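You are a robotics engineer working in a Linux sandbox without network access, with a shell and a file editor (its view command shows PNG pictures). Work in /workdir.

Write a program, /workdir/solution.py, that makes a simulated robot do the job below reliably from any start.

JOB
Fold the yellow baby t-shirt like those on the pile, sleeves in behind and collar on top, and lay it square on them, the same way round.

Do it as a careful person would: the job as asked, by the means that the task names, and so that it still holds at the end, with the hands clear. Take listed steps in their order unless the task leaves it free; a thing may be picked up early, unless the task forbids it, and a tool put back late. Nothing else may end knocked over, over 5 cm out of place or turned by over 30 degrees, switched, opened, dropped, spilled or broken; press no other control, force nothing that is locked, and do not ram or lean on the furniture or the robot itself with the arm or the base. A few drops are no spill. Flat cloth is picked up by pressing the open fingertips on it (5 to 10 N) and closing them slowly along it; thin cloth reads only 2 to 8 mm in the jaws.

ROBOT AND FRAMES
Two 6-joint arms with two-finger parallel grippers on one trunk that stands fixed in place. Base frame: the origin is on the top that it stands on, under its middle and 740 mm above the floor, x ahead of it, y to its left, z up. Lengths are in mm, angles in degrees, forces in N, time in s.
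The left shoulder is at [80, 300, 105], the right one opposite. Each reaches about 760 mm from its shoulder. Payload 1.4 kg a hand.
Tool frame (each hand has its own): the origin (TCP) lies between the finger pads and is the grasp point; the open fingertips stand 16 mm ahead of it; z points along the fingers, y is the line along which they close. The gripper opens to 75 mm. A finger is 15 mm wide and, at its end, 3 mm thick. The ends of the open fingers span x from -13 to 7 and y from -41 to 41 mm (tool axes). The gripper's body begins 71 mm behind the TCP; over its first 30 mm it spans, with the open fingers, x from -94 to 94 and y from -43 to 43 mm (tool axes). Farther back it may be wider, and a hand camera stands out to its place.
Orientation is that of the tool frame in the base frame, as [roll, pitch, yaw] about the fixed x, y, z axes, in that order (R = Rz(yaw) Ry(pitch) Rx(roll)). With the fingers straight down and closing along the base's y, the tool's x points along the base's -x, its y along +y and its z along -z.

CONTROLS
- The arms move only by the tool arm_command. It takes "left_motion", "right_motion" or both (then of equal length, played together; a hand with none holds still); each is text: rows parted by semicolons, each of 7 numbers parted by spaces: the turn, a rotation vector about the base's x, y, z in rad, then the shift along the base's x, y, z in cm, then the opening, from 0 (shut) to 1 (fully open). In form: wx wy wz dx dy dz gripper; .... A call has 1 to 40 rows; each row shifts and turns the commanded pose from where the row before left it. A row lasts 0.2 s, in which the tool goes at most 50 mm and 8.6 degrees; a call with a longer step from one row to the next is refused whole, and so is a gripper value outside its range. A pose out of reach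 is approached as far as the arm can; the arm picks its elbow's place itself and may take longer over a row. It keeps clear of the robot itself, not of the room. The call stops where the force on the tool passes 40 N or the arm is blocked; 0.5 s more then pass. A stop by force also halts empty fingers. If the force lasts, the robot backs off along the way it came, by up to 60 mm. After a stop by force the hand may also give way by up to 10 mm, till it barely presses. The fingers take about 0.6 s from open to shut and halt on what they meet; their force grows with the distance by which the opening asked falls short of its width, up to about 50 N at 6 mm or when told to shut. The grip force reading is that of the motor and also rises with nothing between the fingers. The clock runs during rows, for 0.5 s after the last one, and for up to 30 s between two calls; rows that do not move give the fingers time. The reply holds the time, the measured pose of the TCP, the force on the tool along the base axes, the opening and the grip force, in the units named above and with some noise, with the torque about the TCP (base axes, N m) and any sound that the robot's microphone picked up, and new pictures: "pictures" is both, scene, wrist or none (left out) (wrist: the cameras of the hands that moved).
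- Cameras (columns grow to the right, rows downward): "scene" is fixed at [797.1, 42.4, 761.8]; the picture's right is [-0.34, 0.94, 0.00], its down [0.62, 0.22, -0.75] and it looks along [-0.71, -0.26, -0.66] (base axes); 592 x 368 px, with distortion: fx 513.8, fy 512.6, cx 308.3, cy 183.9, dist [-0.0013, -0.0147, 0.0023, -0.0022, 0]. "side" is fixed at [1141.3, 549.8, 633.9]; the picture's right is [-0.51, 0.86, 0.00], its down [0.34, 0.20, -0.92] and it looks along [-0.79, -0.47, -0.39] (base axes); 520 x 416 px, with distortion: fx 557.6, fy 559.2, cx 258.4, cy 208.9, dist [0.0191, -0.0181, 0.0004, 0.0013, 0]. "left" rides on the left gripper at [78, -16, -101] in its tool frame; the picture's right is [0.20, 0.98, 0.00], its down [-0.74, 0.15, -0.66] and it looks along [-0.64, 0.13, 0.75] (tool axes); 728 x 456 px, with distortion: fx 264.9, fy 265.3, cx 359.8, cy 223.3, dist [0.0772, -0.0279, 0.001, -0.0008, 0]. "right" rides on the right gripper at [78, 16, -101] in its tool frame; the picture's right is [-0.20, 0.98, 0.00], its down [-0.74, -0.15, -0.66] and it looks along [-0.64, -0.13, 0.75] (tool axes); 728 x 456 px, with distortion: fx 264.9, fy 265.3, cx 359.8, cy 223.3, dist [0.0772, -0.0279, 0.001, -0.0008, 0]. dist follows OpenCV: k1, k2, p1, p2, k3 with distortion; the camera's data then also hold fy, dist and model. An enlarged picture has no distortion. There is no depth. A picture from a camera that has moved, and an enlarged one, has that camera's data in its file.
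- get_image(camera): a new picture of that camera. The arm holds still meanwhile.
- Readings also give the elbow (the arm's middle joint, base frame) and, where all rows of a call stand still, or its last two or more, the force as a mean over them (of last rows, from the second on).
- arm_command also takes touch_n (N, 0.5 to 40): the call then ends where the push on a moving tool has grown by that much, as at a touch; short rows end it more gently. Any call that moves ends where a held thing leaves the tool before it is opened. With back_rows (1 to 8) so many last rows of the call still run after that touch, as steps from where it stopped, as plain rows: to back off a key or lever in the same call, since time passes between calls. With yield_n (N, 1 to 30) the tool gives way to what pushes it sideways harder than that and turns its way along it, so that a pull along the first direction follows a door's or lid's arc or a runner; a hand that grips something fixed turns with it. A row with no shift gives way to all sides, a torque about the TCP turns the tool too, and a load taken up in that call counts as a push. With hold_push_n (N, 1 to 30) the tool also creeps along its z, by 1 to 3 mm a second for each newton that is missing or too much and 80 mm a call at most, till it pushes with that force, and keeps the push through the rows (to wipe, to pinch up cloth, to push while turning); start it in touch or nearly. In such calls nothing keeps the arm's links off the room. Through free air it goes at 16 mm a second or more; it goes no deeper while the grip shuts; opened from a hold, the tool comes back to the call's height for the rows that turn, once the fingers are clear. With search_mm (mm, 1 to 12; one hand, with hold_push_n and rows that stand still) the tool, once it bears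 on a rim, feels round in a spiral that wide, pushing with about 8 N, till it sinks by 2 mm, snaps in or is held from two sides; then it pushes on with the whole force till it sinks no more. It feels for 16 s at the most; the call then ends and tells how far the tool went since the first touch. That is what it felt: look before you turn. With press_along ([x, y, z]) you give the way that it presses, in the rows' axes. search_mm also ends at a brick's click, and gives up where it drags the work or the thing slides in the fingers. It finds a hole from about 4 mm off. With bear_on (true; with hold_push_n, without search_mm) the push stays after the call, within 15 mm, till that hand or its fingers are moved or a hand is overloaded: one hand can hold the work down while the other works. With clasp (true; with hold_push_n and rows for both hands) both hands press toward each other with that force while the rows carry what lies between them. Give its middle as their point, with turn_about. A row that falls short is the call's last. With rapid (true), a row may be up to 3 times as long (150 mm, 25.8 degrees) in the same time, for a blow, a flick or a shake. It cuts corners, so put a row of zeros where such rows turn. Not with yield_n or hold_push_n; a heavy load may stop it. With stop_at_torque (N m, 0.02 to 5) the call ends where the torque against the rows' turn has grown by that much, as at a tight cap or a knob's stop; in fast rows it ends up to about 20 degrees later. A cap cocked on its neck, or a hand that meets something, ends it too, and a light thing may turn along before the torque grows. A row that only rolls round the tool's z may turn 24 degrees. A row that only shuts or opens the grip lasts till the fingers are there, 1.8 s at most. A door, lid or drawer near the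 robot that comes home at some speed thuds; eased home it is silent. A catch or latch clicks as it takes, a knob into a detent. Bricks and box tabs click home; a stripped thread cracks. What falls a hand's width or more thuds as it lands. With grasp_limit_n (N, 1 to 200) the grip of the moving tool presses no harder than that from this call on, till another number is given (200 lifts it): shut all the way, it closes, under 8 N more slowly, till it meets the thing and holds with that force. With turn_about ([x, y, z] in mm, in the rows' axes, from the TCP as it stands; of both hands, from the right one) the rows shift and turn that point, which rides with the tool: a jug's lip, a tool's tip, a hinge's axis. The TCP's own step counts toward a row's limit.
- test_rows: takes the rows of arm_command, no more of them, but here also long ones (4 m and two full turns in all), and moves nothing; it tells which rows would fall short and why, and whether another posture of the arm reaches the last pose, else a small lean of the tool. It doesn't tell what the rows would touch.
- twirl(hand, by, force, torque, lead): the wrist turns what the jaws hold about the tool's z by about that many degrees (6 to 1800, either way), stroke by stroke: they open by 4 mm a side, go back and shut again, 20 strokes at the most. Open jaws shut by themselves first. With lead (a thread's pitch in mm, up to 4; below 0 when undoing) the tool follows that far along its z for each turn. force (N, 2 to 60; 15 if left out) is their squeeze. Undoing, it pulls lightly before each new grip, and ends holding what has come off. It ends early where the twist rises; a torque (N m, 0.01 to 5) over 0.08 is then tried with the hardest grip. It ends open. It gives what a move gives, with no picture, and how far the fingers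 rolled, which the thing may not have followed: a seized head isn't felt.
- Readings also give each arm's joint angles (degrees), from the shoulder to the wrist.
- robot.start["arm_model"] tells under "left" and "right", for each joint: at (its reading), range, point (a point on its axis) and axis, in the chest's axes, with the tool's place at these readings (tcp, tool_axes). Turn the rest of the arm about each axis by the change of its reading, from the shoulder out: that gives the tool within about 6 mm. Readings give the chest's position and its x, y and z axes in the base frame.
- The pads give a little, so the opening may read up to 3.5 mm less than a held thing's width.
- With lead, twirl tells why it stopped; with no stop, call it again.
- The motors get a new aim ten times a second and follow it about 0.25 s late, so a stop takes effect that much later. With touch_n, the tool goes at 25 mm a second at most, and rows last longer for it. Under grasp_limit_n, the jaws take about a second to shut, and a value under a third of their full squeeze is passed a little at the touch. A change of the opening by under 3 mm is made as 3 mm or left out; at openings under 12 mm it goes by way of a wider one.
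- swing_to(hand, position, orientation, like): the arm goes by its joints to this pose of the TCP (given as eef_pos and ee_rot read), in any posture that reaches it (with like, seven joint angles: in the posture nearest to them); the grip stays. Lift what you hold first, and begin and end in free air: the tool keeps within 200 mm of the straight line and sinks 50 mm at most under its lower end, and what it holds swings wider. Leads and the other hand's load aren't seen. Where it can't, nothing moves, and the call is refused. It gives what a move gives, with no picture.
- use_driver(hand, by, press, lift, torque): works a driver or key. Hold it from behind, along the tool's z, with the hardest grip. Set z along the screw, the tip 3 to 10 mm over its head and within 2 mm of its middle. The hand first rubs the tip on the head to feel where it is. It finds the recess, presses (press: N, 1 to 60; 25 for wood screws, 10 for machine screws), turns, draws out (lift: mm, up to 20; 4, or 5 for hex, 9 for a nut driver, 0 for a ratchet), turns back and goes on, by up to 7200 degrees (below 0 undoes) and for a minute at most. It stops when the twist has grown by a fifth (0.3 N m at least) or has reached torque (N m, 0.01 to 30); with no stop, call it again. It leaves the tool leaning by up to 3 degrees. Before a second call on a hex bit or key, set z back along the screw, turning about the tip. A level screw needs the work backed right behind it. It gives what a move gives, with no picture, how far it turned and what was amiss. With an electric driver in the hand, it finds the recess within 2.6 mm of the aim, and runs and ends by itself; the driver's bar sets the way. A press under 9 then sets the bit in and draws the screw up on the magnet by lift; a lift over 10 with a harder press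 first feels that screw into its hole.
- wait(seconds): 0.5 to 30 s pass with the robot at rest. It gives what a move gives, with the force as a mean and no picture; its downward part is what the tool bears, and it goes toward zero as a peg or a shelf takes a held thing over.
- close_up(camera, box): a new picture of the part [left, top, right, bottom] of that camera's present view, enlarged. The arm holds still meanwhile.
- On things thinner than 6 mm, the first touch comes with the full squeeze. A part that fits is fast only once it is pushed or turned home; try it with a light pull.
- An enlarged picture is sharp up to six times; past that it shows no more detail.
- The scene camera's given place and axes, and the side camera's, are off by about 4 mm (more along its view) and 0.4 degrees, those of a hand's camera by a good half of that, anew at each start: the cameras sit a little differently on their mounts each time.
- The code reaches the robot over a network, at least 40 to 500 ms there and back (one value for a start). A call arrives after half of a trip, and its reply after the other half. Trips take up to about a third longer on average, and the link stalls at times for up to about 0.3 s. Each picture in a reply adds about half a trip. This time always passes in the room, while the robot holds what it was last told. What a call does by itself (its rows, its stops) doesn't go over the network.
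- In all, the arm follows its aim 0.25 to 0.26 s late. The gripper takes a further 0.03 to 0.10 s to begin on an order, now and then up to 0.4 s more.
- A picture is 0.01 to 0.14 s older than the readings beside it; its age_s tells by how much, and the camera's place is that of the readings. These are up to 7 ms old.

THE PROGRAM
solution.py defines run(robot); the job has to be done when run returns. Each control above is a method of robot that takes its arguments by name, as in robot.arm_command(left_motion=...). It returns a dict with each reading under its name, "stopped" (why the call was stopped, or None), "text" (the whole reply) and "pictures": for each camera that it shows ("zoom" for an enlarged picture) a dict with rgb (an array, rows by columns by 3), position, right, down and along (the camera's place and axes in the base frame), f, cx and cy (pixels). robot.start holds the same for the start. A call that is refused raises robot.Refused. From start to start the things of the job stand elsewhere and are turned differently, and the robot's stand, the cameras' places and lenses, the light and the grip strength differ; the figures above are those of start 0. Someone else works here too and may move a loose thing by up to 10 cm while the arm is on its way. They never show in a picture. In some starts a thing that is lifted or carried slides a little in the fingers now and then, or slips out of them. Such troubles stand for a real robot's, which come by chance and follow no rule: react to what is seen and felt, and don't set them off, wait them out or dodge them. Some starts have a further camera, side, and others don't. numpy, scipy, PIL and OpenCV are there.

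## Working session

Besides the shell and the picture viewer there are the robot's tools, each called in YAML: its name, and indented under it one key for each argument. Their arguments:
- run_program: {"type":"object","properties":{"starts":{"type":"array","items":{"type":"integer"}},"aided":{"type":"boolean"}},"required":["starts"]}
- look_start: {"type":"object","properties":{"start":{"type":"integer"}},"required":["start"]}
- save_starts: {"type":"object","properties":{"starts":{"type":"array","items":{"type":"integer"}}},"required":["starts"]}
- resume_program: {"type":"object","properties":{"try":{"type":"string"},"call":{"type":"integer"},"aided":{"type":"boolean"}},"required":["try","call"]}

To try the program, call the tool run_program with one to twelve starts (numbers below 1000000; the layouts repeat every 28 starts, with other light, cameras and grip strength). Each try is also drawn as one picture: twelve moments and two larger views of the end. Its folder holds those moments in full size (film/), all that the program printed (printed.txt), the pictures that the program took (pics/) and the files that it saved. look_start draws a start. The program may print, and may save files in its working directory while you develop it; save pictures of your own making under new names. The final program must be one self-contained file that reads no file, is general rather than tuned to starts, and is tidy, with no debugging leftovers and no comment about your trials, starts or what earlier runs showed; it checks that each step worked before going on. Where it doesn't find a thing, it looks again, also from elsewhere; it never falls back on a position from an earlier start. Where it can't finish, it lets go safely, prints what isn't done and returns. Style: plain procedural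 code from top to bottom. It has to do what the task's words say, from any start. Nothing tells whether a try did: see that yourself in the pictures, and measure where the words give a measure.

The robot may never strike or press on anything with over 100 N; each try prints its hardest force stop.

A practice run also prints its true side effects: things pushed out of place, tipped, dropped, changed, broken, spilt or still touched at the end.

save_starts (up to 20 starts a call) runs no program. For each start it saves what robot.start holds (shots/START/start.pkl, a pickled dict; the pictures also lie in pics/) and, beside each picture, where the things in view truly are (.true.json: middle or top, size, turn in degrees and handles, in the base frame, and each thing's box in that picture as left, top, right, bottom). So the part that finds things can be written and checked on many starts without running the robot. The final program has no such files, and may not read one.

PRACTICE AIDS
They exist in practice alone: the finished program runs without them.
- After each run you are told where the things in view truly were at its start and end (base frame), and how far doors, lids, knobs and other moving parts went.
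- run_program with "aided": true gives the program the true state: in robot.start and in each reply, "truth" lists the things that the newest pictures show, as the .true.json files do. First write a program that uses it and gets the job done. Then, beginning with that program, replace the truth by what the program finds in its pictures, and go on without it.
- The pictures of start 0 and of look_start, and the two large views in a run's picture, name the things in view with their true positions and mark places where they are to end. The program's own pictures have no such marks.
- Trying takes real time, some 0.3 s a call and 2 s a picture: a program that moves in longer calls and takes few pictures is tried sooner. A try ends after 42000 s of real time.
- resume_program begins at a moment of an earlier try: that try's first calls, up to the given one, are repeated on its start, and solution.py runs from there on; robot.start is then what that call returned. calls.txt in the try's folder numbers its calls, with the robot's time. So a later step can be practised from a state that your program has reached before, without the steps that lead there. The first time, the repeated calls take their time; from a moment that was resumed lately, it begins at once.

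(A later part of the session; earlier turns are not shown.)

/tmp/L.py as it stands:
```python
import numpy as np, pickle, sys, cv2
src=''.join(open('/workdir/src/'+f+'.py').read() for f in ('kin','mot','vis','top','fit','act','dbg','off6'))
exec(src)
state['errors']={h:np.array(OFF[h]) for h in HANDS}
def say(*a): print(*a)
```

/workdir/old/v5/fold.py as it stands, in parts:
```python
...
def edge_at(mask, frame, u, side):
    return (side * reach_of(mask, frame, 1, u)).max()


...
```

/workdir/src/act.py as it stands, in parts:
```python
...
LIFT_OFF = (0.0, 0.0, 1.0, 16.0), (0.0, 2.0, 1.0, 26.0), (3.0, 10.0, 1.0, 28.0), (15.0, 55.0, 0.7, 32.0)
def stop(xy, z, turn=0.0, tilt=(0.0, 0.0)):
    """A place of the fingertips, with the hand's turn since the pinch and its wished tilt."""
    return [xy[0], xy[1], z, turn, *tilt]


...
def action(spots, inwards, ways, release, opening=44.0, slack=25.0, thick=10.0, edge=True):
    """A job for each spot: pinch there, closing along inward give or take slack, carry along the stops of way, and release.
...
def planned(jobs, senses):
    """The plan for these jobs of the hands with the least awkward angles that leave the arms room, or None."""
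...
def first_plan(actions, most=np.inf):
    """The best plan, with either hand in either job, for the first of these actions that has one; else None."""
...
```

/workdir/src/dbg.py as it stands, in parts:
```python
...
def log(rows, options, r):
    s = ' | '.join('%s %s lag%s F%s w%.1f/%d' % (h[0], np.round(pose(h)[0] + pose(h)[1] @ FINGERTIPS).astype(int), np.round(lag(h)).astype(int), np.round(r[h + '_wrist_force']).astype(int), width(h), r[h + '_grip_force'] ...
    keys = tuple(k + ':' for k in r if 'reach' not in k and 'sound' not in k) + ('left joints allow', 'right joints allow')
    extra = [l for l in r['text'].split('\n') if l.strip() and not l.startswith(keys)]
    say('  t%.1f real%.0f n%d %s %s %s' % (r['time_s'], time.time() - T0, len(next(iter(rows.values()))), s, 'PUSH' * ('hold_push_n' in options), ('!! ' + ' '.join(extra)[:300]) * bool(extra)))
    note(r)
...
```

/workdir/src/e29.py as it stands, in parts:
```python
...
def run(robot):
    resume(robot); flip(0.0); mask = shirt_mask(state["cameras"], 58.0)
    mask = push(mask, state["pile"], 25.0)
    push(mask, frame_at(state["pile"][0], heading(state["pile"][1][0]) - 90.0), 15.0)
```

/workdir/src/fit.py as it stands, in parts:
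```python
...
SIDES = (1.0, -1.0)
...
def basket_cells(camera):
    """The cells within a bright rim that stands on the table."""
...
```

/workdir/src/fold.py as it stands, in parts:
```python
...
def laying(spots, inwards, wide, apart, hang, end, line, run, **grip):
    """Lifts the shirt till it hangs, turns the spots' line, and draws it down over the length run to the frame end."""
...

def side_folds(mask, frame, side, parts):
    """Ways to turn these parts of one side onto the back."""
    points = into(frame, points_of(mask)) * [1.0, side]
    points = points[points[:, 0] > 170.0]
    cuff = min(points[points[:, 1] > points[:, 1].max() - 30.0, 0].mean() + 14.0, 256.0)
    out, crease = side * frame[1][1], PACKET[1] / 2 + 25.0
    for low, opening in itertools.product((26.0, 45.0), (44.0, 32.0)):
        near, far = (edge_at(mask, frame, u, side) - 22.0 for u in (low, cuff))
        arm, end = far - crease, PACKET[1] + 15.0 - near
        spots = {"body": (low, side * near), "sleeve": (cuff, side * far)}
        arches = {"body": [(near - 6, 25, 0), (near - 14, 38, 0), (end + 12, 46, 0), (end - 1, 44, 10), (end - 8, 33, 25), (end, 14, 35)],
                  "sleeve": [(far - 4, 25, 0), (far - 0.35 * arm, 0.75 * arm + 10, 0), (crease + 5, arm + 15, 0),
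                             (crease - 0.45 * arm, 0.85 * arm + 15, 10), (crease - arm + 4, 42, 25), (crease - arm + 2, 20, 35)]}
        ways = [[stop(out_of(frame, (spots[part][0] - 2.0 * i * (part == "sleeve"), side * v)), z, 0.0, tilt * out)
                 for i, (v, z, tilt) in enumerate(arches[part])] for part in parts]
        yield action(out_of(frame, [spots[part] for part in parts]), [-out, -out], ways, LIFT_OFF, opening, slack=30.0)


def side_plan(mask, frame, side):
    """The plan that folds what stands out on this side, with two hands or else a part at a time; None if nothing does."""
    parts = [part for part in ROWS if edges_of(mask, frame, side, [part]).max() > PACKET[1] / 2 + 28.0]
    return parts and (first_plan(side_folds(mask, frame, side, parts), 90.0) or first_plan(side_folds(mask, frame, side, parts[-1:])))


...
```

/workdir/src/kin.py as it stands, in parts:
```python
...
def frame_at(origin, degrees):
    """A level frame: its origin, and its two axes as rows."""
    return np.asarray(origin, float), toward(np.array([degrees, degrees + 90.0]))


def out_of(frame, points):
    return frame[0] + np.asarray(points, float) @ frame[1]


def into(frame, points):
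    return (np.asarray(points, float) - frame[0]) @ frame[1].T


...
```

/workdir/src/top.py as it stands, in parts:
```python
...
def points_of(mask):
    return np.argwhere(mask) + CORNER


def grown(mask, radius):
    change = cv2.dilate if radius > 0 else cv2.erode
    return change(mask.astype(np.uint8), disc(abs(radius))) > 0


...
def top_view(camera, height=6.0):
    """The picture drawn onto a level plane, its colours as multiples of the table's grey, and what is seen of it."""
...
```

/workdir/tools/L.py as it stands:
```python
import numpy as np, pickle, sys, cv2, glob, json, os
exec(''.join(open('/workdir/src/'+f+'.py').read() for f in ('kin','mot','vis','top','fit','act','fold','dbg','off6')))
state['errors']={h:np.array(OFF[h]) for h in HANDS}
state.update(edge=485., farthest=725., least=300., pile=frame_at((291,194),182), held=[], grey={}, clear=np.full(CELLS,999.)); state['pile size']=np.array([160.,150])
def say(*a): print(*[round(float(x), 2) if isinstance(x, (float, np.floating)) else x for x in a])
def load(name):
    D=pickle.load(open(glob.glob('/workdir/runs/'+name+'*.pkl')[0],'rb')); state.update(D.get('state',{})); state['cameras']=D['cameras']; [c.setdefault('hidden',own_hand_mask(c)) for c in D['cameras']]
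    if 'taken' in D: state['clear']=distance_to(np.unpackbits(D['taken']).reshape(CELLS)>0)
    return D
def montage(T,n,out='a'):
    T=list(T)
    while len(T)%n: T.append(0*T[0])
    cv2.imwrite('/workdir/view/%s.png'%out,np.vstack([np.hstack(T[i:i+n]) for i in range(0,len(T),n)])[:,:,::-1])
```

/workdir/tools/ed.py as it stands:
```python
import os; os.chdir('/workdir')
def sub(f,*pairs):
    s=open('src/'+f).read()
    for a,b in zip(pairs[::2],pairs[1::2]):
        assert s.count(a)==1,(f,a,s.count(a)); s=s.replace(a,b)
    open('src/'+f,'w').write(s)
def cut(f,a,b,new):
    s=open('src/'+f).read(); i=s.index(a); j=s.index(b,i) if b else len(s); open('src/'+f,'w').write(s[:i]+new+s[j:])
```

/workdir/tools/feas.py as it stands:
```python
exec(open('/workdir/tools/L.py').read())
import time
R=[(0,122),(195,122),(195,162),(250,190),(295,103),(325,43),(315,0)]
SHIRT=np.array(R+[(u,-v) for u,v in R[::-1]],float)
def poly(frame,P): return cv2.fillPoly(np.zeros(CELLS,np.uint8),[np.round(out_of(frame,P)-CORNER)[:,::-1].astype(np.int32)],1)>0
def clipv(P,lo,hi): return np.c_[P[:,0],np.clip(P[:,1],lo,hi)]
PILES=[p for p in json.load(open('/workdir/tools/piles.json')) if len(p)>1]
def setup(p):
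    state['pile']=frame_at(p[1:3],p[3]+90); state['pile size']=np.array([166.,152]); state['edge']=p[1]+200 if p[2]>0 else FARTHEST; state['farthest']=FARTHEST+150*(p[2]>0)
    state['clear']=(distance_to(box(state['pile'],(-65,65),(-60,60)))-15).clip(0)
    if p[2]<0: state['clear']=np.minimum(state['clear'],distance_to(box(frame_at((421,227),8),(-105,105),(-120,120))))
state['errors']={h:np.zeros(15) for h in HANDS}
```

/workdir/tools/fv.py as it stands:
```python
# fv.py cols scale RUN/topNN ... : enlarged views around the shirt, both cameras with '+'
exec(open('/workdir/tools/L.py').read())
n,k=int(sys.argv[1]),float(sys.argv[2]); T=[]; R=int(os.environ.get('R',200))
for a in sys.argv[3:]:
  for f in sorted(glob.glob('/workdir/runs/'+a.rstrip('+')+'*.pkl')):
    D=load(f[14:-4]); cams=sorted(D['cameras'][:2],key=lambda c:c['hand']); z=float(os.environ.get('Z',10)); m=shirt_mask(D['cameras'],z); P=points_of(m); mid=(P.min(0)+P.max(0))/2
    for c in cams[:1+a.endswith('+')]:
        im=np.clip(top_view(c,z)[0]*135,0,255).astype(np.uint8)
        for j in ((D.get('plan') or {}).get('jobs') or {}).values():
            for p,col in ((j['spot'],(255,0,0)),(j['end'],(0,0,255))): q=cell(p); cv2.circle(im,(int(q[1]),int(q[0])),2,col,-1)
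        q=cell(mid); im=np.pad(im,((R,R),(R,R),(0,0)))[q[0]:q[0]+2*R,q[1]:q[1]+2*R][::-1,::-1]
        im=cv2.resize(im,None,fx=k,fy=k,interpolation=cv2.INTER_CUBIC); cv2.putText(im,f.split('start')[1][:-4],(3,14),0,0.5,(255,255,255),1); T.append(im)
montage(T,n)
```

View /workdir/view/a.png

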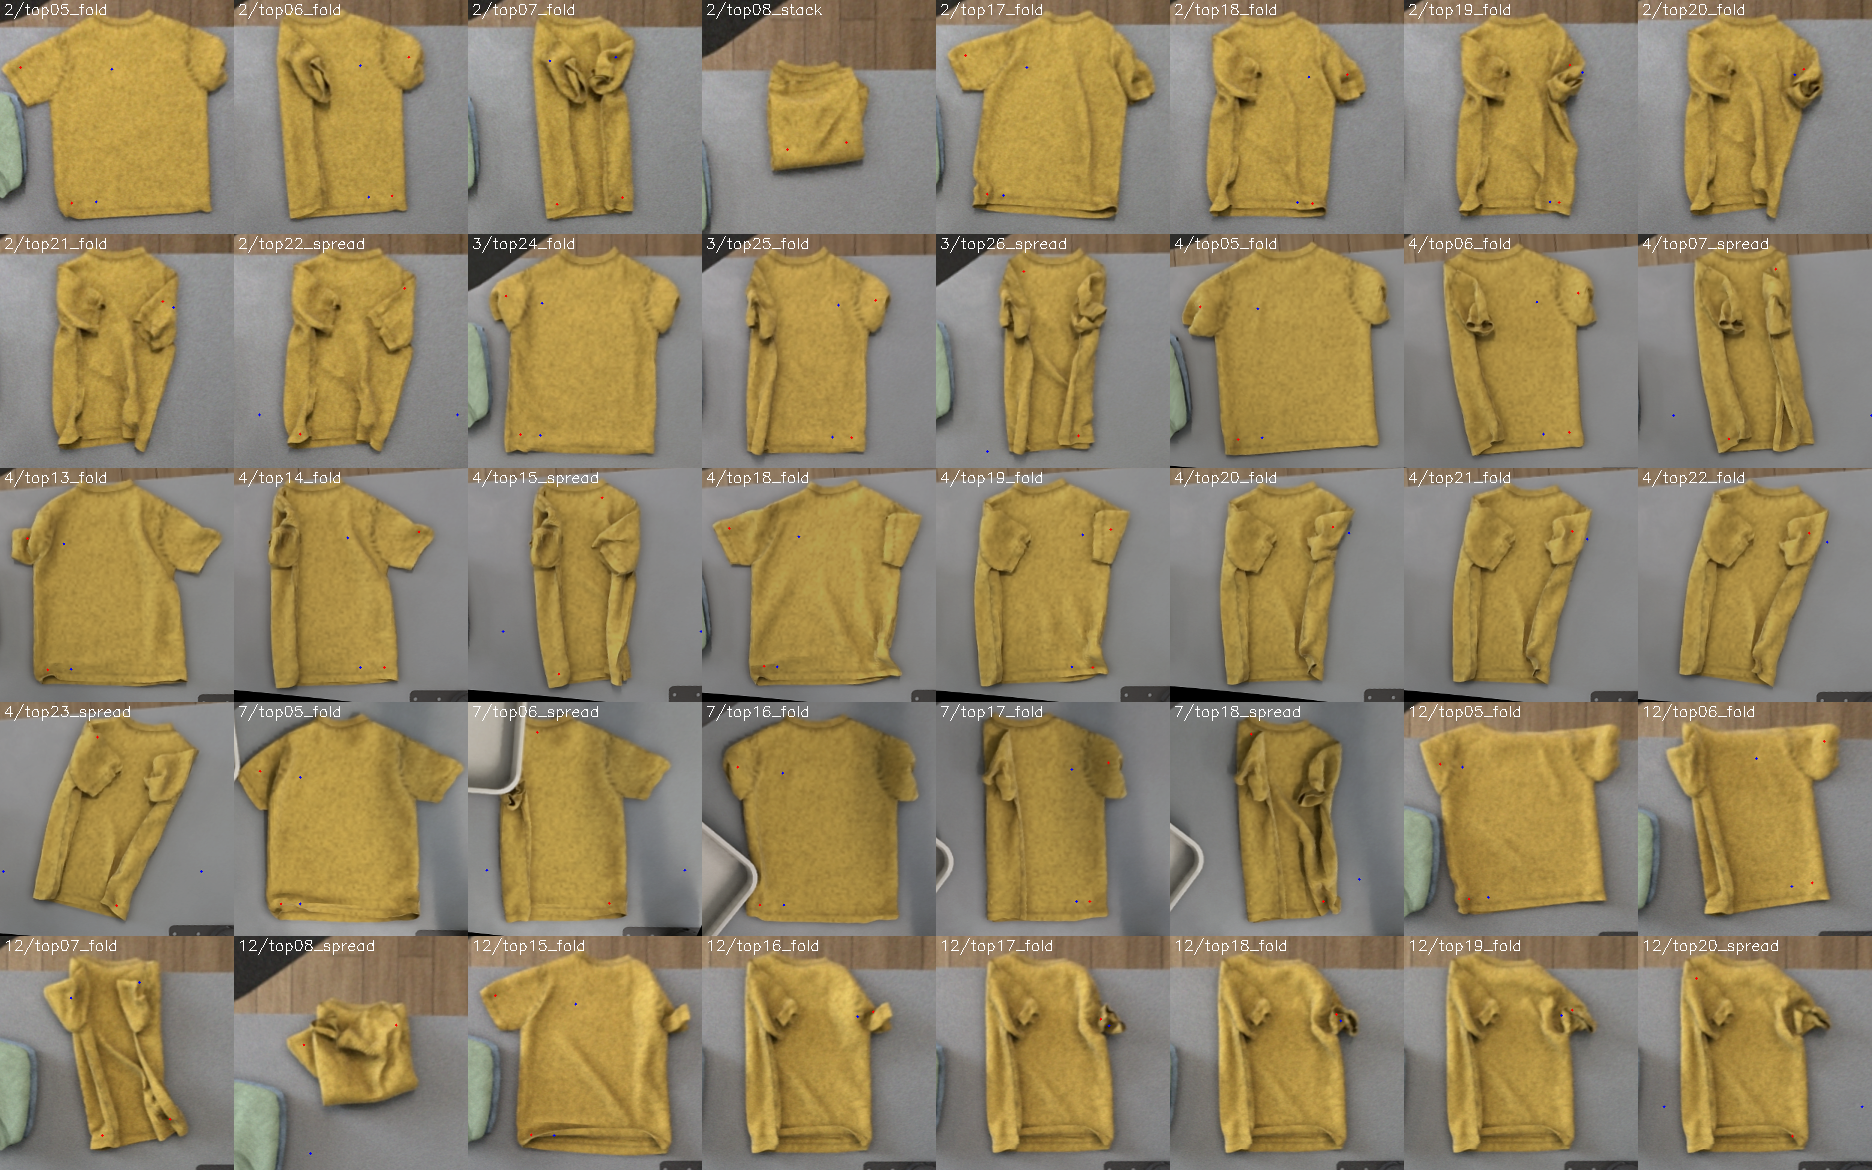

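```bash
cd /workdir; python3 /tmp/s1.py 053; grep -h -A12 "^SIDE -1.0 2" runs/053_start4/log.txt | grep -v "^KEPT\|WHY" | cut -c1-170 | head -40
```

```text
 0/13 +1 hem(153,-79) shift  +2 -0° | l spot 100 pre +23 shut +5 z-3 w3.1 end 67-5 lean 9 yaw +13 tilt 19 | r spot 154 pre +18 shut +8 z-3 w1.8 end 50-10 lean -20 yaw +5 tilt 30  => [83. 88. 91. 90. 89. 97. 95.]
 0/15 -1 hem(152,-78) shift +12 -2° | r spot 102 pre +12 shut +8 z-2 w3.5 end 65-2 lean 30 yaw -29 tilt 30 | l spot 126 pre +10 shut +8 z6 w4.9 end 78-5 lean -42 yaw -27 tilt 31  => [75. 78. 77. 80. 81. 92. 97.]
 1/05 +1 hem(155,-56) shift  +2 +0° | l spot 102 pre +21 shut +4 z-3 w3.6 end 68-5 lean 10 yaw +11 tilt 24 | r spot 138 pre +19 shut +7 z1 w2.8 end 70-10 lean -24 yaw +7 tilt 30  => [74. 79. 81. 83. 81. 79. 83.]
 1/06 -1 hem(153,-54) shift  +3 +2° | r spot 101 pre +19 shut +6 z-4 w3.6 end 67+0 lean 4 yaw -29 tilt 30 | l spot 138 pre +18 shut +13 z2 w4.0 end 67-6 lean -42 yaw -20 tilt 31  => [69. 74. 76. 75. 78. 79. 77.]
11/06 +1 hem(135,-42) shift  +4 -1° | r spot 101 pre +24 shut +10 z-3 w2.2 end 66-9 lean 2 yaw +2 tilt 33 | l spot 123 pre +19 shut +2 z-4 w4.3 end 81-2 lean -5 yaw -18 tilt 23  => [ 79.  81.  83.  83.  90. 101.  95.]
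11/14 +1 hem(130,-49) shift  +1 +0° | l spot 97 pre +20 shut +3 z-3 w3.8 end 71-6 lean 3 yaw +13 tilt 22 | r spot 148 pre +24 shut +11 z0 w4.0 end 57-5 lean -29 yaw +8 tilt 31  => [116. 117. 102.  92.  82.  88. 104.]
11/22 +1 hem(131,-39) shift  +3 -0° | r spot 97 pre +20 shut +10 z-3 w2.8 end 72-10 lean 2 yaw +0 tilt 35 | l spot 128 pre +22 shut +6 z-5 w3.8 end 78-4 lean -11 yaw -12 tilt 20  => [82. 86. 87. 87. 87. 91. 88.]
11/23 -1 hem(128,-36) shift  +1 +2° | r spot 98 pre +25 shut +9 z-3 w2.2 end 70-2 lean 3 yaw -15 tilt 27 | l spot 124 pre +19 shut +11 z2 w3.6 end 80-10 lean -36 yaw -17 tilt 31  => [118. 109. 101.  90.  83.  98. 107.]
12/05 +1 hem(140,-87) shift  -6 +3° | r spot 100 pre +21 shut +10 z-3 w3.6 end 67-14 lean -4 yaw -12 tilt 30 | l spot 120 pre +21 shut +5 z-7 w2.9 end 84-9 lean 1 yaw -1 tilt 22  => [79. 75. 75. 72. 70. 89. 96.]
12/06 -1 hem(136,-93) shift +12 -3° | l spot 101 pre +11 shut +5 z3 w3.6 end 67-6 lean -37 yaw +28 tilt 33 | r spot 161 pre +22 shut +5 z-2 w4.3 end 44-2 lean -17 yaw +0 tilt 22  => [77. 56. 62. 71. 78. 89. 98.]
12/15 +1 hem(113,-88) shift  +7 -3° | l spot 103 pre +22 shut +1 z-3 w3.2 end 65-5 lean -1 yaw +0 tilt 14 | r spot 171 pre +22 shut +9 z-3 w2.9 end 37-7 lean 13 yaw -7 tilt 31  => [71. 78. 81. 85. 90. 95. 97.]
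14/12 +1 hem(132,-58) shift  +2 -0° | r spot 101 pre +21 shut +6 z-3 w3.5 end 67-7 lean -2 yaw -7 tilt 34 | l spot 133 pre +21 shut +4 z1 w2.3 end 71-1 lean -1 yaw -2 tilt 15  => [75. 74. 75. 75. 75. 92. 75.]
14/15 -1 hem(134,-72) shift +25 -5° | l spot 102 pre +11 shut +5 z6 w4.1 end 67-7 lean -30 yaw +28 tilt 31 | r spot 153 pre +20 shut +6 z-5 w3.8 end 52+0 lean -15 yaw +1 tilt 22  => [60. 49. 51. 61. 73. 86. 94.]
14/21 +1 hem(125,-44) shift  -1 +0° | r spot 98 pre +20 shut +5 z-3 w2.3 end 69-8 lean -2 yaw -7 tilt 35 | l spot 131 pre +22 shut +5 z2 w3.5 end 74+0 lean -8 yaw -7 tilt 16  => [80. 84. 85. 85. 80. 98. 75.]
14/22 -1 hem(122,-45) shift +11 -2° | r spot 99 pre +19 shut +4 z-2 w2.3 end 69-3 lean 0 yaw -16 tilt 26 | l spot 120 pre +15 shut +8 z9 w4.1 end 84-7 lean -38 yaw -15 tilt 30  => [ 80.  81.  87.  92.  95. 106. 116.]
18/11 +1 hem(171,-73) shift  +0 +0° | l spot 89 pre +22 shut +4 z-5 w3.1 end 78-3 lean 10 yaw +8 tilt 24 | r spot 124 pre +18 shut +7 z0 w3.7 end 81-9 lean -21 yaw +6 tilt 30  => [106. 113. 114. 103.  90.  95. 109.]
18/21 +1 hem(163,-79) shift  +3 -1° | r spot 100 pre +18 shut +6 z-1 w2.0 end 68-12 lean 6 yaw -9 tilt 30 | l spot 126 pre +20 shut +6 z-8 w4.1 end 75-3 lean -7 yaw +1 tilt 21  => [ 80.  80.  83.  92. 104. 124. 125.]
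19/18 +1 hem(136,-60) shift  +0 +0° | l spot 89 pre +21 shut +3 z-3 w3.8 end 78-4 lean 4 yaw +8 tilt 23 | r spot 132 pre +22 shut +7 z0 w4.6 end 69-4 lean -23 yaw +0 tilt 32  => [82. 87. 87. 87. 86. 84. 82.]
19/19 -1 hem(135,-60) shift +13 -2° | r spot 92 pre +17 shut +5 z-2 w3.4 end 77-2 lean 14 yaw -25 tilt 30 | l spot 138 pre +17 shut +11 z4 w4.6 end 68-11 lean -40 yaw -21 tilt 31  => [75. 75. 77. 77. 70. 96. 85.]
 2/05 +1 hem(143,-53) shift  +7 -0° | l spot 104 pre +21 shut +4 z-2 w2.3 end 64-4 lean 7 yaw +15 tilt 20 | r spot 177 pre +17 shut +10 z-2 w2.3 end 25-4 lean -28 yaw +22 tilt 31  => [66. 67. 68. 71. 71. 72. 69.]
 2/06 -1 hem(143,-46) shift  +6 -0° | r spot 104 pre +19 shut +3 z-4 w3.5 end 65-3 lean 0 yaw -22 tilt 29 | l spot 143 pre +16 shut +9 z4 w4.5 end 62-9 lean -42 yaw -21 tilt 31  => [77. 77. 78. 78. 75. 84. 94.]
 2/17 +1 hem(141,-40) shift  +4 -0° | l spot 98 pre +20 shut +1 z-3 w3.2 end 71-4 lean 6 yaw +8 tilt 23 | r spot 154 pre +16 shut +6 z-3 w3.6 end 50-5 lean -27 yaw +9 tilt 30  => [73. 79. 79. 80. 76. 86. 90.]
 2/18 -1 hem(142,-36) shift  +3 -1° | r spot 96 pre +19 shut +4 z-3 w2.9 end 71-3 lean 5 yaw -14 tilt 30 | l spot 134 pre +18 shut +11 z4 w3.0 end 70-10 lean -39 yaw -19 tilt 30  => [113. 114. 115.  98.  91. 111. 102.]
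 2/19 -1 hem(140,-39) shift  +8 -2° | l spot 92 pre +14 shut +4 z-2 w3.8 end 77-12 lean 0 yaw +12 tilt 30 | r spot 92 pre +21 shut +8 z-9 w2.2 end 113-5 lean -1 yaw -10 tilt 29  => [ 75.  77.  93. 105. 130. 134. 122.]
21/12 +1 hem(173,-47) shift  -9 +2° | l spot 96 pre +22 shut +1 z-4 w2.2 end 72-4 lean 11 yaw +6 tilt 28 | r spot 136 pre +22 shut +10 z1 w4.1 end 69-8 lean -25 yaw +16 tilt 30  => [82. 86. 88. 86. 81. 83. 83.]
21/13 -1 hem(169,-56) shift  +4 +2° | r spot 101 pre +20 shut +5 z-4 w3.0 end 66-1 lean 6 yaw -24 tilt 30 | l spot 138 pre +20 shut +14 z3 w3.0 end 66-11 lean -42 yaw -23 tilt 30  => [88. 89. 90. 92. 92. 91. 96.]
 3/24 +1 hem(194,-49) shift  +1 +0° | l spot 101 pre +20 shut +1 z-4 w3.4 end 67-2 lean 8 yaw +7 tilt 29 | r spot 133 pre +20 shut +10 z-2 w4.6 end 72-10 lean -28 yaw +15 tilt 30  => [72. 73. 74. 71. 69. 75. 75.]
 3/25 -1 hem(194,-48) shift +18 -4° | l spot 100 pre +17 shut +6 z-2 w3.1 end 68-8 lean -1 yaw +0 tilt 30 | r spot 133 pre +22 shut +4 z-3 w3.6 end 72-3 lean -30 yaw +4 tilt 23  => [ 69.  69.  70.  76.  83.  96. 100.]
 4/05 +1 hem(130,-47) shift  +2 +0° | l spot 104 pre +20 shut +4 z-3 w3.0 end 64-3 lean 4 yaw +16 tilt 22 | r spot 152 pre +16 shut +5 z0 w4.0 end 55-4 lean -26 yaw +1 tilt 31  => [60. 65. 73. 77. 80. 81. 82.]
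 4/06 -1 hem(125,-45) shift  +7 +1° | r spot 105 pre +19 shut +3 z-3 w2.8 end 62+1 lean 3 yaw -27 tilt 22 | l spot 137 pre +10 shut +5 z3 w4.8 end 68-6 lean -37 yaw -18 tilt 30  => [101.  95.  88.  82.  75.  77.  76.]
 4/13 +1 hem(116,-50) shift  +1 -1° | r spot 103 pre +21 shut +8 z-2 w2.2 end 64-11 lean -5 yaw -1 tilt 33 | l spot 133 pre +18 shut +2 z-3 w3.5 end 72-6 lean -9 yaw -14 tilt 24  => [77. 81. 82. 81. 83. 84. 78.]
 4/14 -1 hem(111,-49) shift +23 -5° | l spot 104 pre +10 shut +2 z-1 w3.2 end 64-12 lean 2 yaw +6 tilt 30 | r spot 162 pre +18 shut +3 z-4 w2.5 end 43-4 lean -17 yaw +20 tilt 29  => [63. 61. 70. 85. 90. 98. 99.]
 4/18 +1 hem(111,-46) shift  -1 +0° | r spot 95 pre +21 shut +9 z-1 w2.8 end 73-8 lean -6 yaw +2 tilt 36 | l spot 161 pre +21 shut +5 z-5 w3.2 end 46-2 lean -6 yaw -3 tilt 8  => [85. 90. 92. 92. 89. 90. 82.]
 4/19 -1 hem(109,-47) shift  +6 -1° | r spot 102 pre +13 shut +3 z-3 w2.5 end 66-1 lean 6 yaw -29 tilt 26 | l spot 126 pre +14 shut +9 z4 w3.5 end 79-7 lean -38 yaw -13 tilt 31  => [ 76.  80.  81.  89.  91. 105. 117.]
 7/05 +1 hem(113,-77) shift  -1 -0° | r spot 100 pre +21 shut +8 z0 w2.6 end 68-9 lean -9 yaw -6 tilt 33 | l spot 135 pre +22 shut +13 z-2 w4.6 end 67-6 lean 1 yaw -4 tilt 14  => [73. 77. 79. 80. 78. 26. 39.]
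 7/17 -1 hem(129,-88) shift +16 -4° | l spot 95 pre +13 shut +11 z5 w3.0 end 74-4 lean -36 yaw +29 tilt 30 | r spot 134 pre +18 shut +2 z-3 w4.0 end 73-3 lean -4 yaw -27 tilt 31  => [ 77.  71.  71.  68.  78.  94. 103.]
SIDE -1.0 2
  t183.6 real1017 n25 l [ 381 -187   82] lag[2 2 0] F[ 1 -3  2] w43.5/0 | r [ 148 -166   78] lag[ 2 -3 -2] F[1 2 2] w43.8/0  
  gone [-3  0] 986 986
  t184.8 real1020 n2 r [ 145 -175   27] lag[ 4  5 -1] F[1 2 1] w43.8/0 | l [ 387 -188   34] lag[-3  2 -4] F[-3  6 -2] w43.5/0  
  t185.8 real1028 n2 r [ 151 -169    3] lag[ 2  3 -1] F[-1  0  0] w43.8/0 | l [ 381 -175    5] lag[ 1 -8  2] F[ 3 -4  4] w43.5/0  
  t188.2 real1058 n9 r [ 164 -152   -3] lag[-2  6 -5] F[-2 -2  7] w2.8/12 | l [ 394 -169    3] lag[-7  6 -5] F[ 0 -4  9] w6.0/15 PUSH 
  t190.9 real1099 n8 r [ 154 -107   21] lag[ 1  1 -4] F[ 0 -1  1] w2.8/12 | l [379 -89  16] lag[-4 -6  9] F[ 3 -3  0] w4.8/59  
  t192.7 real1119 n5 r [153 -89  77] lag[ 2 -1  0] F[ 0  2 -1] w32.0/0 | l [379 -81  80] lag[-5  0  5] F[ 0  1 -2] w32.2/0  
  held True
  t197.7 real1132 n22 l [312 302 365] lag[-5 -2  3] F[0 0 2] w0.0/44 | r [ 251 -539  407] lag[-11  -2  -8] F[ 1  0 -2] w0.0/44  
  t202.1 real1139 n18 l [352  14 428] lag[ 1 -3  5] F[-2  1 -3] w0.0/44 | r [ 363 -167  381] lag[7 4 4] F[ 2 -1  3] w0.0/44  
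  pile [236. 227.] -174.14 [161. 151.]
--
SIDE -1.0 2
  t424.8 real2423 n19 l [ 142 -179   80] lag[-3  3 -2] F[-1  6 -2] w44.0/0 | r [ 368 -234   83] lag[ 2  1 -4] F[-1  0  1] w43.8/0  
  gone [-3  0] 693 693
  t426.0 real2425 n2 l [ 139 -180   27] lag[ 0  4 -2] F[-1  6 -2] w44.0/0 | r [ 364 -236   30] lag[ 6  3 -2] F[0 0 1] w43.8/0  
  t427.0 real2428 n2 l [ 134 -164    1] lag[ 5 -7  0] F[0 1 0] w44.0/0 | r [ 372 -231    6] lag[ 3  2 -2] F[ 0 -1  1] w43.8/0  
  t429.4 real2453 n9 l [ 133 -156   -1] lag[ 3  5 -5] F[ 2 -4 10] w3.5/10 | r [ 371 -216   -4] lag[-3  4 -5] F[ 2 -2  9] w2.5/9 PUSH 
  t431.8 real2483 n9 l [ 133 -101    8] lag[  4 -12   9] F[ 0 -3  0] w3.2/10 | r [351 -88  23] lag[ 2 -5 -2] F[-3 -4  0] w2.5/9  
  t433.3 real2501 n5 l [ 134 -106   83] lag[ 3  7 -3] F[ 0 -1 -1] w31.8/0 | r [355 -81  86] lag[-2  3 -2] F[ 0  0 -2] w31.5/0  
  held True
  t436.1 real2508 n11 l [308 303 370] lag[-1 -4 -1] F[ 0  0 -3] w0.0/46 | r [ 243 -541  398] lag[-3  1  1] F[-1  1 -3] w0.0/46  
  t440.6 real2514 n18 l [349  10 428] lag[4 1 5] F[-2  0 -3] w0.0/45 | r [ 370 -165  386] lag[ 0  2 -1] F[-1  0  0] w0.0/46  
  pile [236. 226.] -174.21 [161. 151.]
--
SIDE -1.0 2
  t601.5 real3242 n24 l [ 356 -195   82] lag[ 1  0 -1] F[-2  6 -1] w32.0/0 | r [ 121 -160   78] lag[ 3 -4 -1] F[0 0 1] w32.0/0  
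  gone [0 0] 288 288
  t602.7 real3244 n2 r [ 123 -172   27] lag[ 1  7 -1] F[1 2 1] w32.0/0 | l [ 357 -193   33] lag[ 0 -3 -2] F[0 2 1] w32.0/0  
  t603.6 real3249 n2 r [ 125 -163    3] lag[ 0  4 -1] F[ 0 -1  2] w32.0/0 | l [ 357 -194    8] lag[ 1 -3 -1] F[-1  1  2] w32.0/0  
  t605.8 real3275 n8 r [ 137 -154   -3] lag[-6  7 -5] F[-4  0 12] w2.5/15 | l [ 368 -190    4] lag[-6  5 -5] F[-3  2  8] w3.8/11 PUSH 
  t608.5 real3307 n10 r [ 138 -113   17] lag[-4 -2 -1] F[-1 -2 -1] w2.5/15 | l [ 354 -126   11] lag[-1 -6 11] F[ 4 -4  0] w3.5/9  
  t610.1 real3322 n5 r [134 -98  72] lag[-1 -2  3] F[-1  0 -1] w31.8/0 | l [ 361 -126   83] lag[-7  8  1] F[-4  4 -2] w32.0/0  
  held True
  t615.1 real3333 n22 l [310 303 366] lag[-3 -4  3] F[ 0 -1  1] w0.0/44 | r [ 243 -542  394] lag[-3  2  5] F[ 0  0 -2] w0.0/46  
  t619.8 real3341 n18 l [356   8 429] lag[-3  2  3] F[-2  1 -4] w0.0/44 | r [ 368 -165  387] lag[ 1  1 -2] F[-1 -1  0] w0.0/46  
  pile [236. 227.] -174.2 [161. 151.]
```

```bash
cd /workdir; cat > /tmp/hh.py <<'E'
import glob,sys,subprocess,re
A=[]
for d in sorted(glob.glob('/workdir/runs/%s_start*'%sys.argv[1]),key=lambda d:int(d.split('start')[1])):
    L=open(d+'/log.txt').read().split('\n'); fs=sorted(glob.glob(d+'/top*.pkl'))
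    for i,l in enumerate(L):
        if l.startswith('HEM') and L[i+1].startswith('KEPT'):
            n=int(L[i+1].split()[1][3:5]); h=int(re.search(r'\] (-?\d+)',l).group(1))
            if n<len(fs) and eval(sys.argv[2]): A+=[fs[n-1][14:-4],fs[n][14:-4]]; print(fs[n-1][22:-15],l[4:],end='; ')
subprocess.run(['python3','/workdir/tools/fv.py','10','0.48']+A)
E
R=195 Z=10 python3 /tmp/hh.py 053 "abs(h)>140"
```

```text
t0/top06 [ 406. -146.] -179  turn; t0/top11 [ 404. -103.] -165  turn; t1/top03 [ 382. -157.] 179  turn; t2/top03 [392. -99.] -177  turn; t2/top16 [425. -42.] -168 up direct; t2/top24 [399. -71.] -172  turn; t3/top03 [ 390. -108.] -173  turn; t3/top14 [ 400. -136.] -179  turn; t3/top22 [ 375. -131.] -175  turn; t4/top03 [398. -89.] -173  turn; t4/top11 [388. -92.] -171  turn; t4/top25 [407. -79.] 173  turn; t7/top03 [ 375. -104.] 179  turn; t7/top14 [ 395. -130.] 179  turn; t7/top25 [417. -13.] -177  turn; t11/top04 [389. -37.] -173  turn; t11/top12 [373. -48.] -176  turn; t11/top20 [431.   3.] -154 up direct; t12/top03 [ 405. -124.] -180  turn; t12/top13 [ 399. -149.] 180  turn; t14/top04 [417. -94.] -177  turn; t14/top10 [398. -77.] 178  turn; t14/top19 [397. -31.] -170  turn; t18/top19 [ 395. -126.] -176  turn; t19/top04 [ 434. -128.] -178  turn; t19/top16 [369. -47.] 173  turn; t21/top05 [ 394. -139.] 179  turn; t21/top10 [ 401. -106.] 178  turn; 
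```

View /workdir/view/a.png

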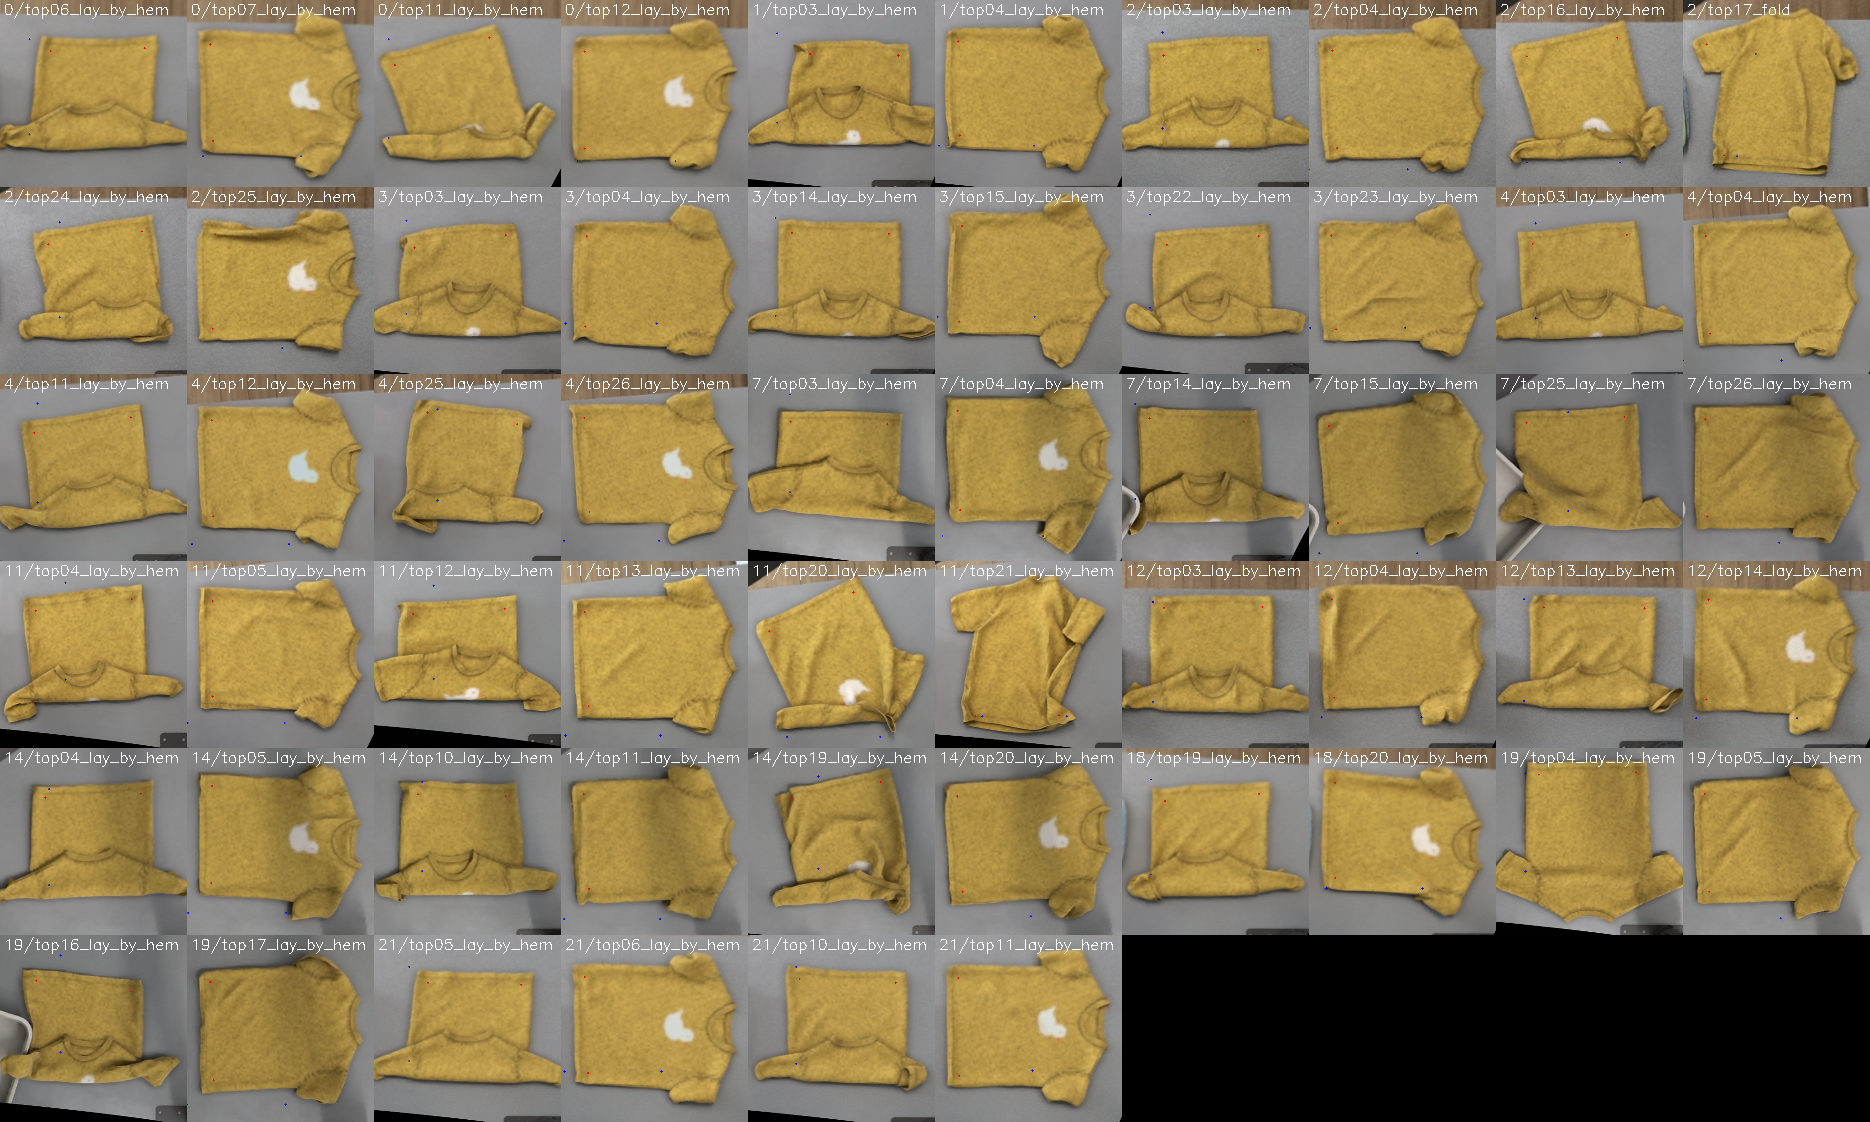

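```bash
cd /workdir; cp -r src old/src058; cat > /tmp/e.py <<'E'
exec(open('/workdir/tools/ed.py').read())
cut('fold.py','def side_folds','def side_plan','''def side_folds(mask, frame, side, parts, pull=0.0):
    """Ways to turn these parts of one side onto the back, the sleeve farther by pull."""
    points = into(frame, points_of(mask)) * [1.0, side]
    points = points[points[:, 0] > 170.0]
    cuff = min(points[points[:, 1] > points[:, 1].max() - 30.0, 0].mean() + 14.0, 256.0)
    out = side * frame[1][1]
    for low, opening in itertools.product((40.0, 60.0), (44.0, 32.0)):
        spots, ways = [], []
        for u, slant, mirror, raised in ({"body": (low, 0.0, 159.0, 0.0), "sleeve": (cuff, 0.14, 186.0 - pull, 6.0)}[part] for part in parts):
            start = edge_at(mask, frame, u, side) - 22.0
            end = mirror - start
            arch = [(start - 12, 22, 0), (start - 24, 36, 0), ((start - 24 + end) / 2, 38 + 0.15 * (start - end), 0),
                    (end - 3, 41 + raised, 5), (end - 9, 31 + raised, 25), (end, 16 + raised, 35)]
            spots.append(out_of(frame, (u, side * start)))
            ways.append([stop(out_of(frame, (u + slant * (v - start), side * v)), z, 0.0, tilt * out) for v, z, tilt in arch])
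        yield action(spots, [-out, -out], ways, LIFT_OFF, opening, slack=30.0)


''')
E
python3 /tmp/e.py; cat > /tmp/f10.py <<'E'
exec(open('/workdir/tools/feas.py').read())
setup([0,320,330,90]); side=float(sys.argv[1])
for hd in (-20,-10,0,10):
  for x in (115,140,170):
    s='side %d hd %3d x %d: '%(side,hd,x)
    for y in ((-110,-80,-50,-20) if side>0 else (-80,-50,-20,10,40)):
        fr=frame_at((x,y),hd); m=poly(fr,clipv(SHIRT,-165,165 if side>0 else 73)); jobs=next(side_folds(m,fr,side,['body','sleeve'])); o=[]
        for hands in (('left','right'),('right','left')):
            P=[planned(dict(zip(hands,jobs)),se) for se in itertools.product(SIDES,repeat=2)]; o.append(min([p['cost'] for p in P if p],default=999))
        s+=' y%4d: %3d/%3d'%(y,*o)
    print(s,flush=True)
E
export OPENBLAS_NUM_THREADS=1; time (python3 /tmp/f10.py 1 > /tmp/a & python3 /tmp/f10.py -1 > /tmp/b; wait); echo "cost: left at hem / right at hem"; cat /tmp/a /tmp/b
```

```text
cost: left at hem / right at hem
side 1 hd -20 x 115:  y-110:  20/ 36 y -80:  20/ 27 y -50:  16/ 44 y -20:  16/ 49
side 1 hd -20 x 140:  y-110:  15/ 35 y -80:  14/ 34 y -50:  12/ 44 y -20:  20/ 22
side 1 hd -20 x 170:  y-110:  17/ 37 y -80:  12/ 47 y -50:  14/ 32 y -20:  18/ 42
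side 1 hd -10 x 115:  y-110:  23/ 28 y -80:  24/ 28 y -50:  19/ 35 y -20:  16/ 35
side 1 hd -10 x 140:  y-110:  24/ 29 y -80:  17/ 29 y -50:  18/ 23 y -20:  17/ 24
side 1 hd -10 x 170:  y-110:  25/ 29 y -80:  14/ 20 y -50:  13/ 33 y -20:  14/ 28
side 1 hd   0 x 115:  y-110:  36/ 39 y -80:  58/ 26 y -50:  26/ 28 y -20:  17/ 29
side 1 hd   0 x 140:  y-110:  34/ 38 y -80:  24/ 41 y -50:  18/ 26 y -20:  16/ 24
side 1 hd   0 x 170:  y-110:  31/ 33 y -80:  17/ 32 y -50:  15/ 25 y -20:  15/ 19
side 1 hd  10 x 115:  y-110:  58/ 32 y -80: 220/ 25 y -50: 203/ 35 y -20:  21/ 23
side 1 hd  10 x 140:  y-110:  34/ 39 y -80:  26/ 25 y -50:  24/ 22 y -20:  19/ 25
side 1 hd  10 x 170:  y-110:  34/ 39 y -80:  28/ 28 y -50:  20/ 28 y -20:  19/ 29
side -1 hd -20 x 115:  y -80: 999/999 y -50: 999/999 y -20: 173/ 19 y  10:  45/ 25 y  40:  25/999
side -1 hd -20 x 140:  y -80: 999/999 y -50: 999/ 31 y -20:  22/ 22 y  10:  34/ 24 y  40:  19/ 27
side -1 hd -20 x 170:  y -80: 999/999 y -50:  22/ 28 y -20:  25/ 25 y  10:  26/ 26 y  40:  19/ 25
side -1 hd -10 x 115:  y -80: 999/999 y -50: 999/ 57 y -20:  28/ 19 y  10:  23/ 20 y  40:  38/ 54
side -1 hd -10 x 140:  y -80: 999/999 y -50: 999/ 20 y -20:  22/ 17 y  10:  27/ 19 y  40:  23/ 21
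side -1 hd -10 x 170:  y -80: 999/999 y -50:  22/ 24 y -20:  28/ 18 y  10:  27/ 17 y  40:  33/ 19
side -1 hd   0 x 115:  y -80:  62/999 y -50:  24/ 21 y -20: 172/ 16 y  10:  32/ 17 y  40:  29/ 21
side -1 hd   0 x 140:  y -80: 999/ 89 y -50:  32/ 18 y -20:  30/ 15 y  10:  19/ 16 y  40:  29/ 17
side -1 hd   0 x 170:  y -80:  79/ 64 y -50:  26/ 18 y -20:  27/ 16 y  10:  20/ 14 y  40:  35/ 15
side -1 hd  10 x 115:  y -80:  32/999 y -50:  20/ 17 y -20:  31/ 20 y  10:  34/ 19 y  40:  35/ 24
side -1 hd  10 x 140:  y -80: 103/ 33 y -50:  28/ 18 y -20:  31/ 16 y  10:  27/ 14 y  40:  23/ 17
side -1 hd  10 x 170:  y -80: 105/ 38 y -50:  23/ 24 y -20:  26/ 15 y  10:  31/ 18 y  40:  23/ 13
real	1m5.214s
user	2m5.920s
sys	0m0.088s
```

```bash
cd /workdir; cat > /tmp/f11.py <<'E'
exec(open('/workdir/tools/feas.py').read())
setup([0,320,330,90]); up=int(sys.argv[1]); hem=frame_at((395,-110),180) if up else frame_at((305,20),-90)
spots=[out_of(hem,(22,s*98)) for s in (SIDES[::-1] if up else SIDES)]
for hd in (-12,0):
  for x in (135,160,190):
    s='up %d hd %3d x %d: '%(up,hd,x)
    for y in (-130,-110,-90,-70,-40):
        pl=frame_at((x,y),hd); end=out_of(pl,(18,0)),pl[1]
        p=first_plan([laying(spots,[hem[1][0]]*2,200,200,303.,end,90.+hd,368.,slack=45.)])
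        s+=' y%4d: %3d'%(y,p['cost'] if p else 999)
    print(s,flush=True)
E
export OPENBLAS_NUM_THREADS=1; time (python3 /tmp/f11.py 1 > /tmp/a & python3 /tmp/f11.py 0 > /tmp/b; wait); cat /tmp/a /tmp/b
cat > /tmp/bk.py <<'E'
exec(open('/workdir/tools/L.py').read())
T=[]
for r in ('053_start7/top01','053_start7/top05','053_start14/top01','053_start19/top01'):
    D=load(r)
    for c in D['cameras'][:4]:
        if c['hand']!='left': continue
        rgb,seen=top_view(c,55.); im=np.clip(rgb*125*seen[...,None],0,255).astype(np.uint8); b=basket_cells(c); im[b&~grown(b,-2)]=(255,0,0)
        T.append(cv2.resize(im[100:,600:][::-1,::-1],None,fx=.6,fy=.6,interpolation=cv2.INTER_AREA))
montage(T,4)
E
python3 /tmp/bk.py
```

```text
up 1 hd -12 x 135:  y-130: 999 y-110:  85 y -90:  55 y -70:  42 y -40:  41
up 1 hd -12 x 160:  y-130:  69 y-110:  54 y -90:  47 y -70:  39 y -40:  34
up 1 hd -12 x 190:  y-130:  45 y-110:  41 y -90:  35 y -70:  34 y -40:  34
up 1 hd   0 x 135:  y-130:  97 y-110:  56 y -90:  41 y -70:  37 y -40:  37
up 1 hd   0 x 160:  y-130:  57 y-110:  42 y -90:  35 y -70:  35 y -40:  29
up 1 hd   0 x 190:  y-130:  39 y-110:  32 y -90:  32 y -70:  29 y -40:  27
up 0 hd -12 x 135:  y-130: 999 y-110: 112 y -90: 152 y -70:  63 y -40:  54
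up 0 hd -12 x 160:  y-130:  95 y-110:  58 y -90:  64 y -70:  56 y -40:  45
up 0 hd -12 x 190:  y-130:  61 y-110:  73 y -90:  57 y -70:  52 y -40:  41
up 0 hd   0 x 135:  y-130: 101 y-110:  57 y -90:  47 y -70:  44 y -40:  39
up 0 hd   0 x 160:  y-130:  63 y-110:  50 y -90:  43 y -70:  47 y -40:  41
up 0 hd   0 x 190:  y-130:  44 y-110:  41 y -90:  42 y -70:  37 y -40:  34
real	0m47.008s
user	1m25.464s
sys	0m0.456s
```

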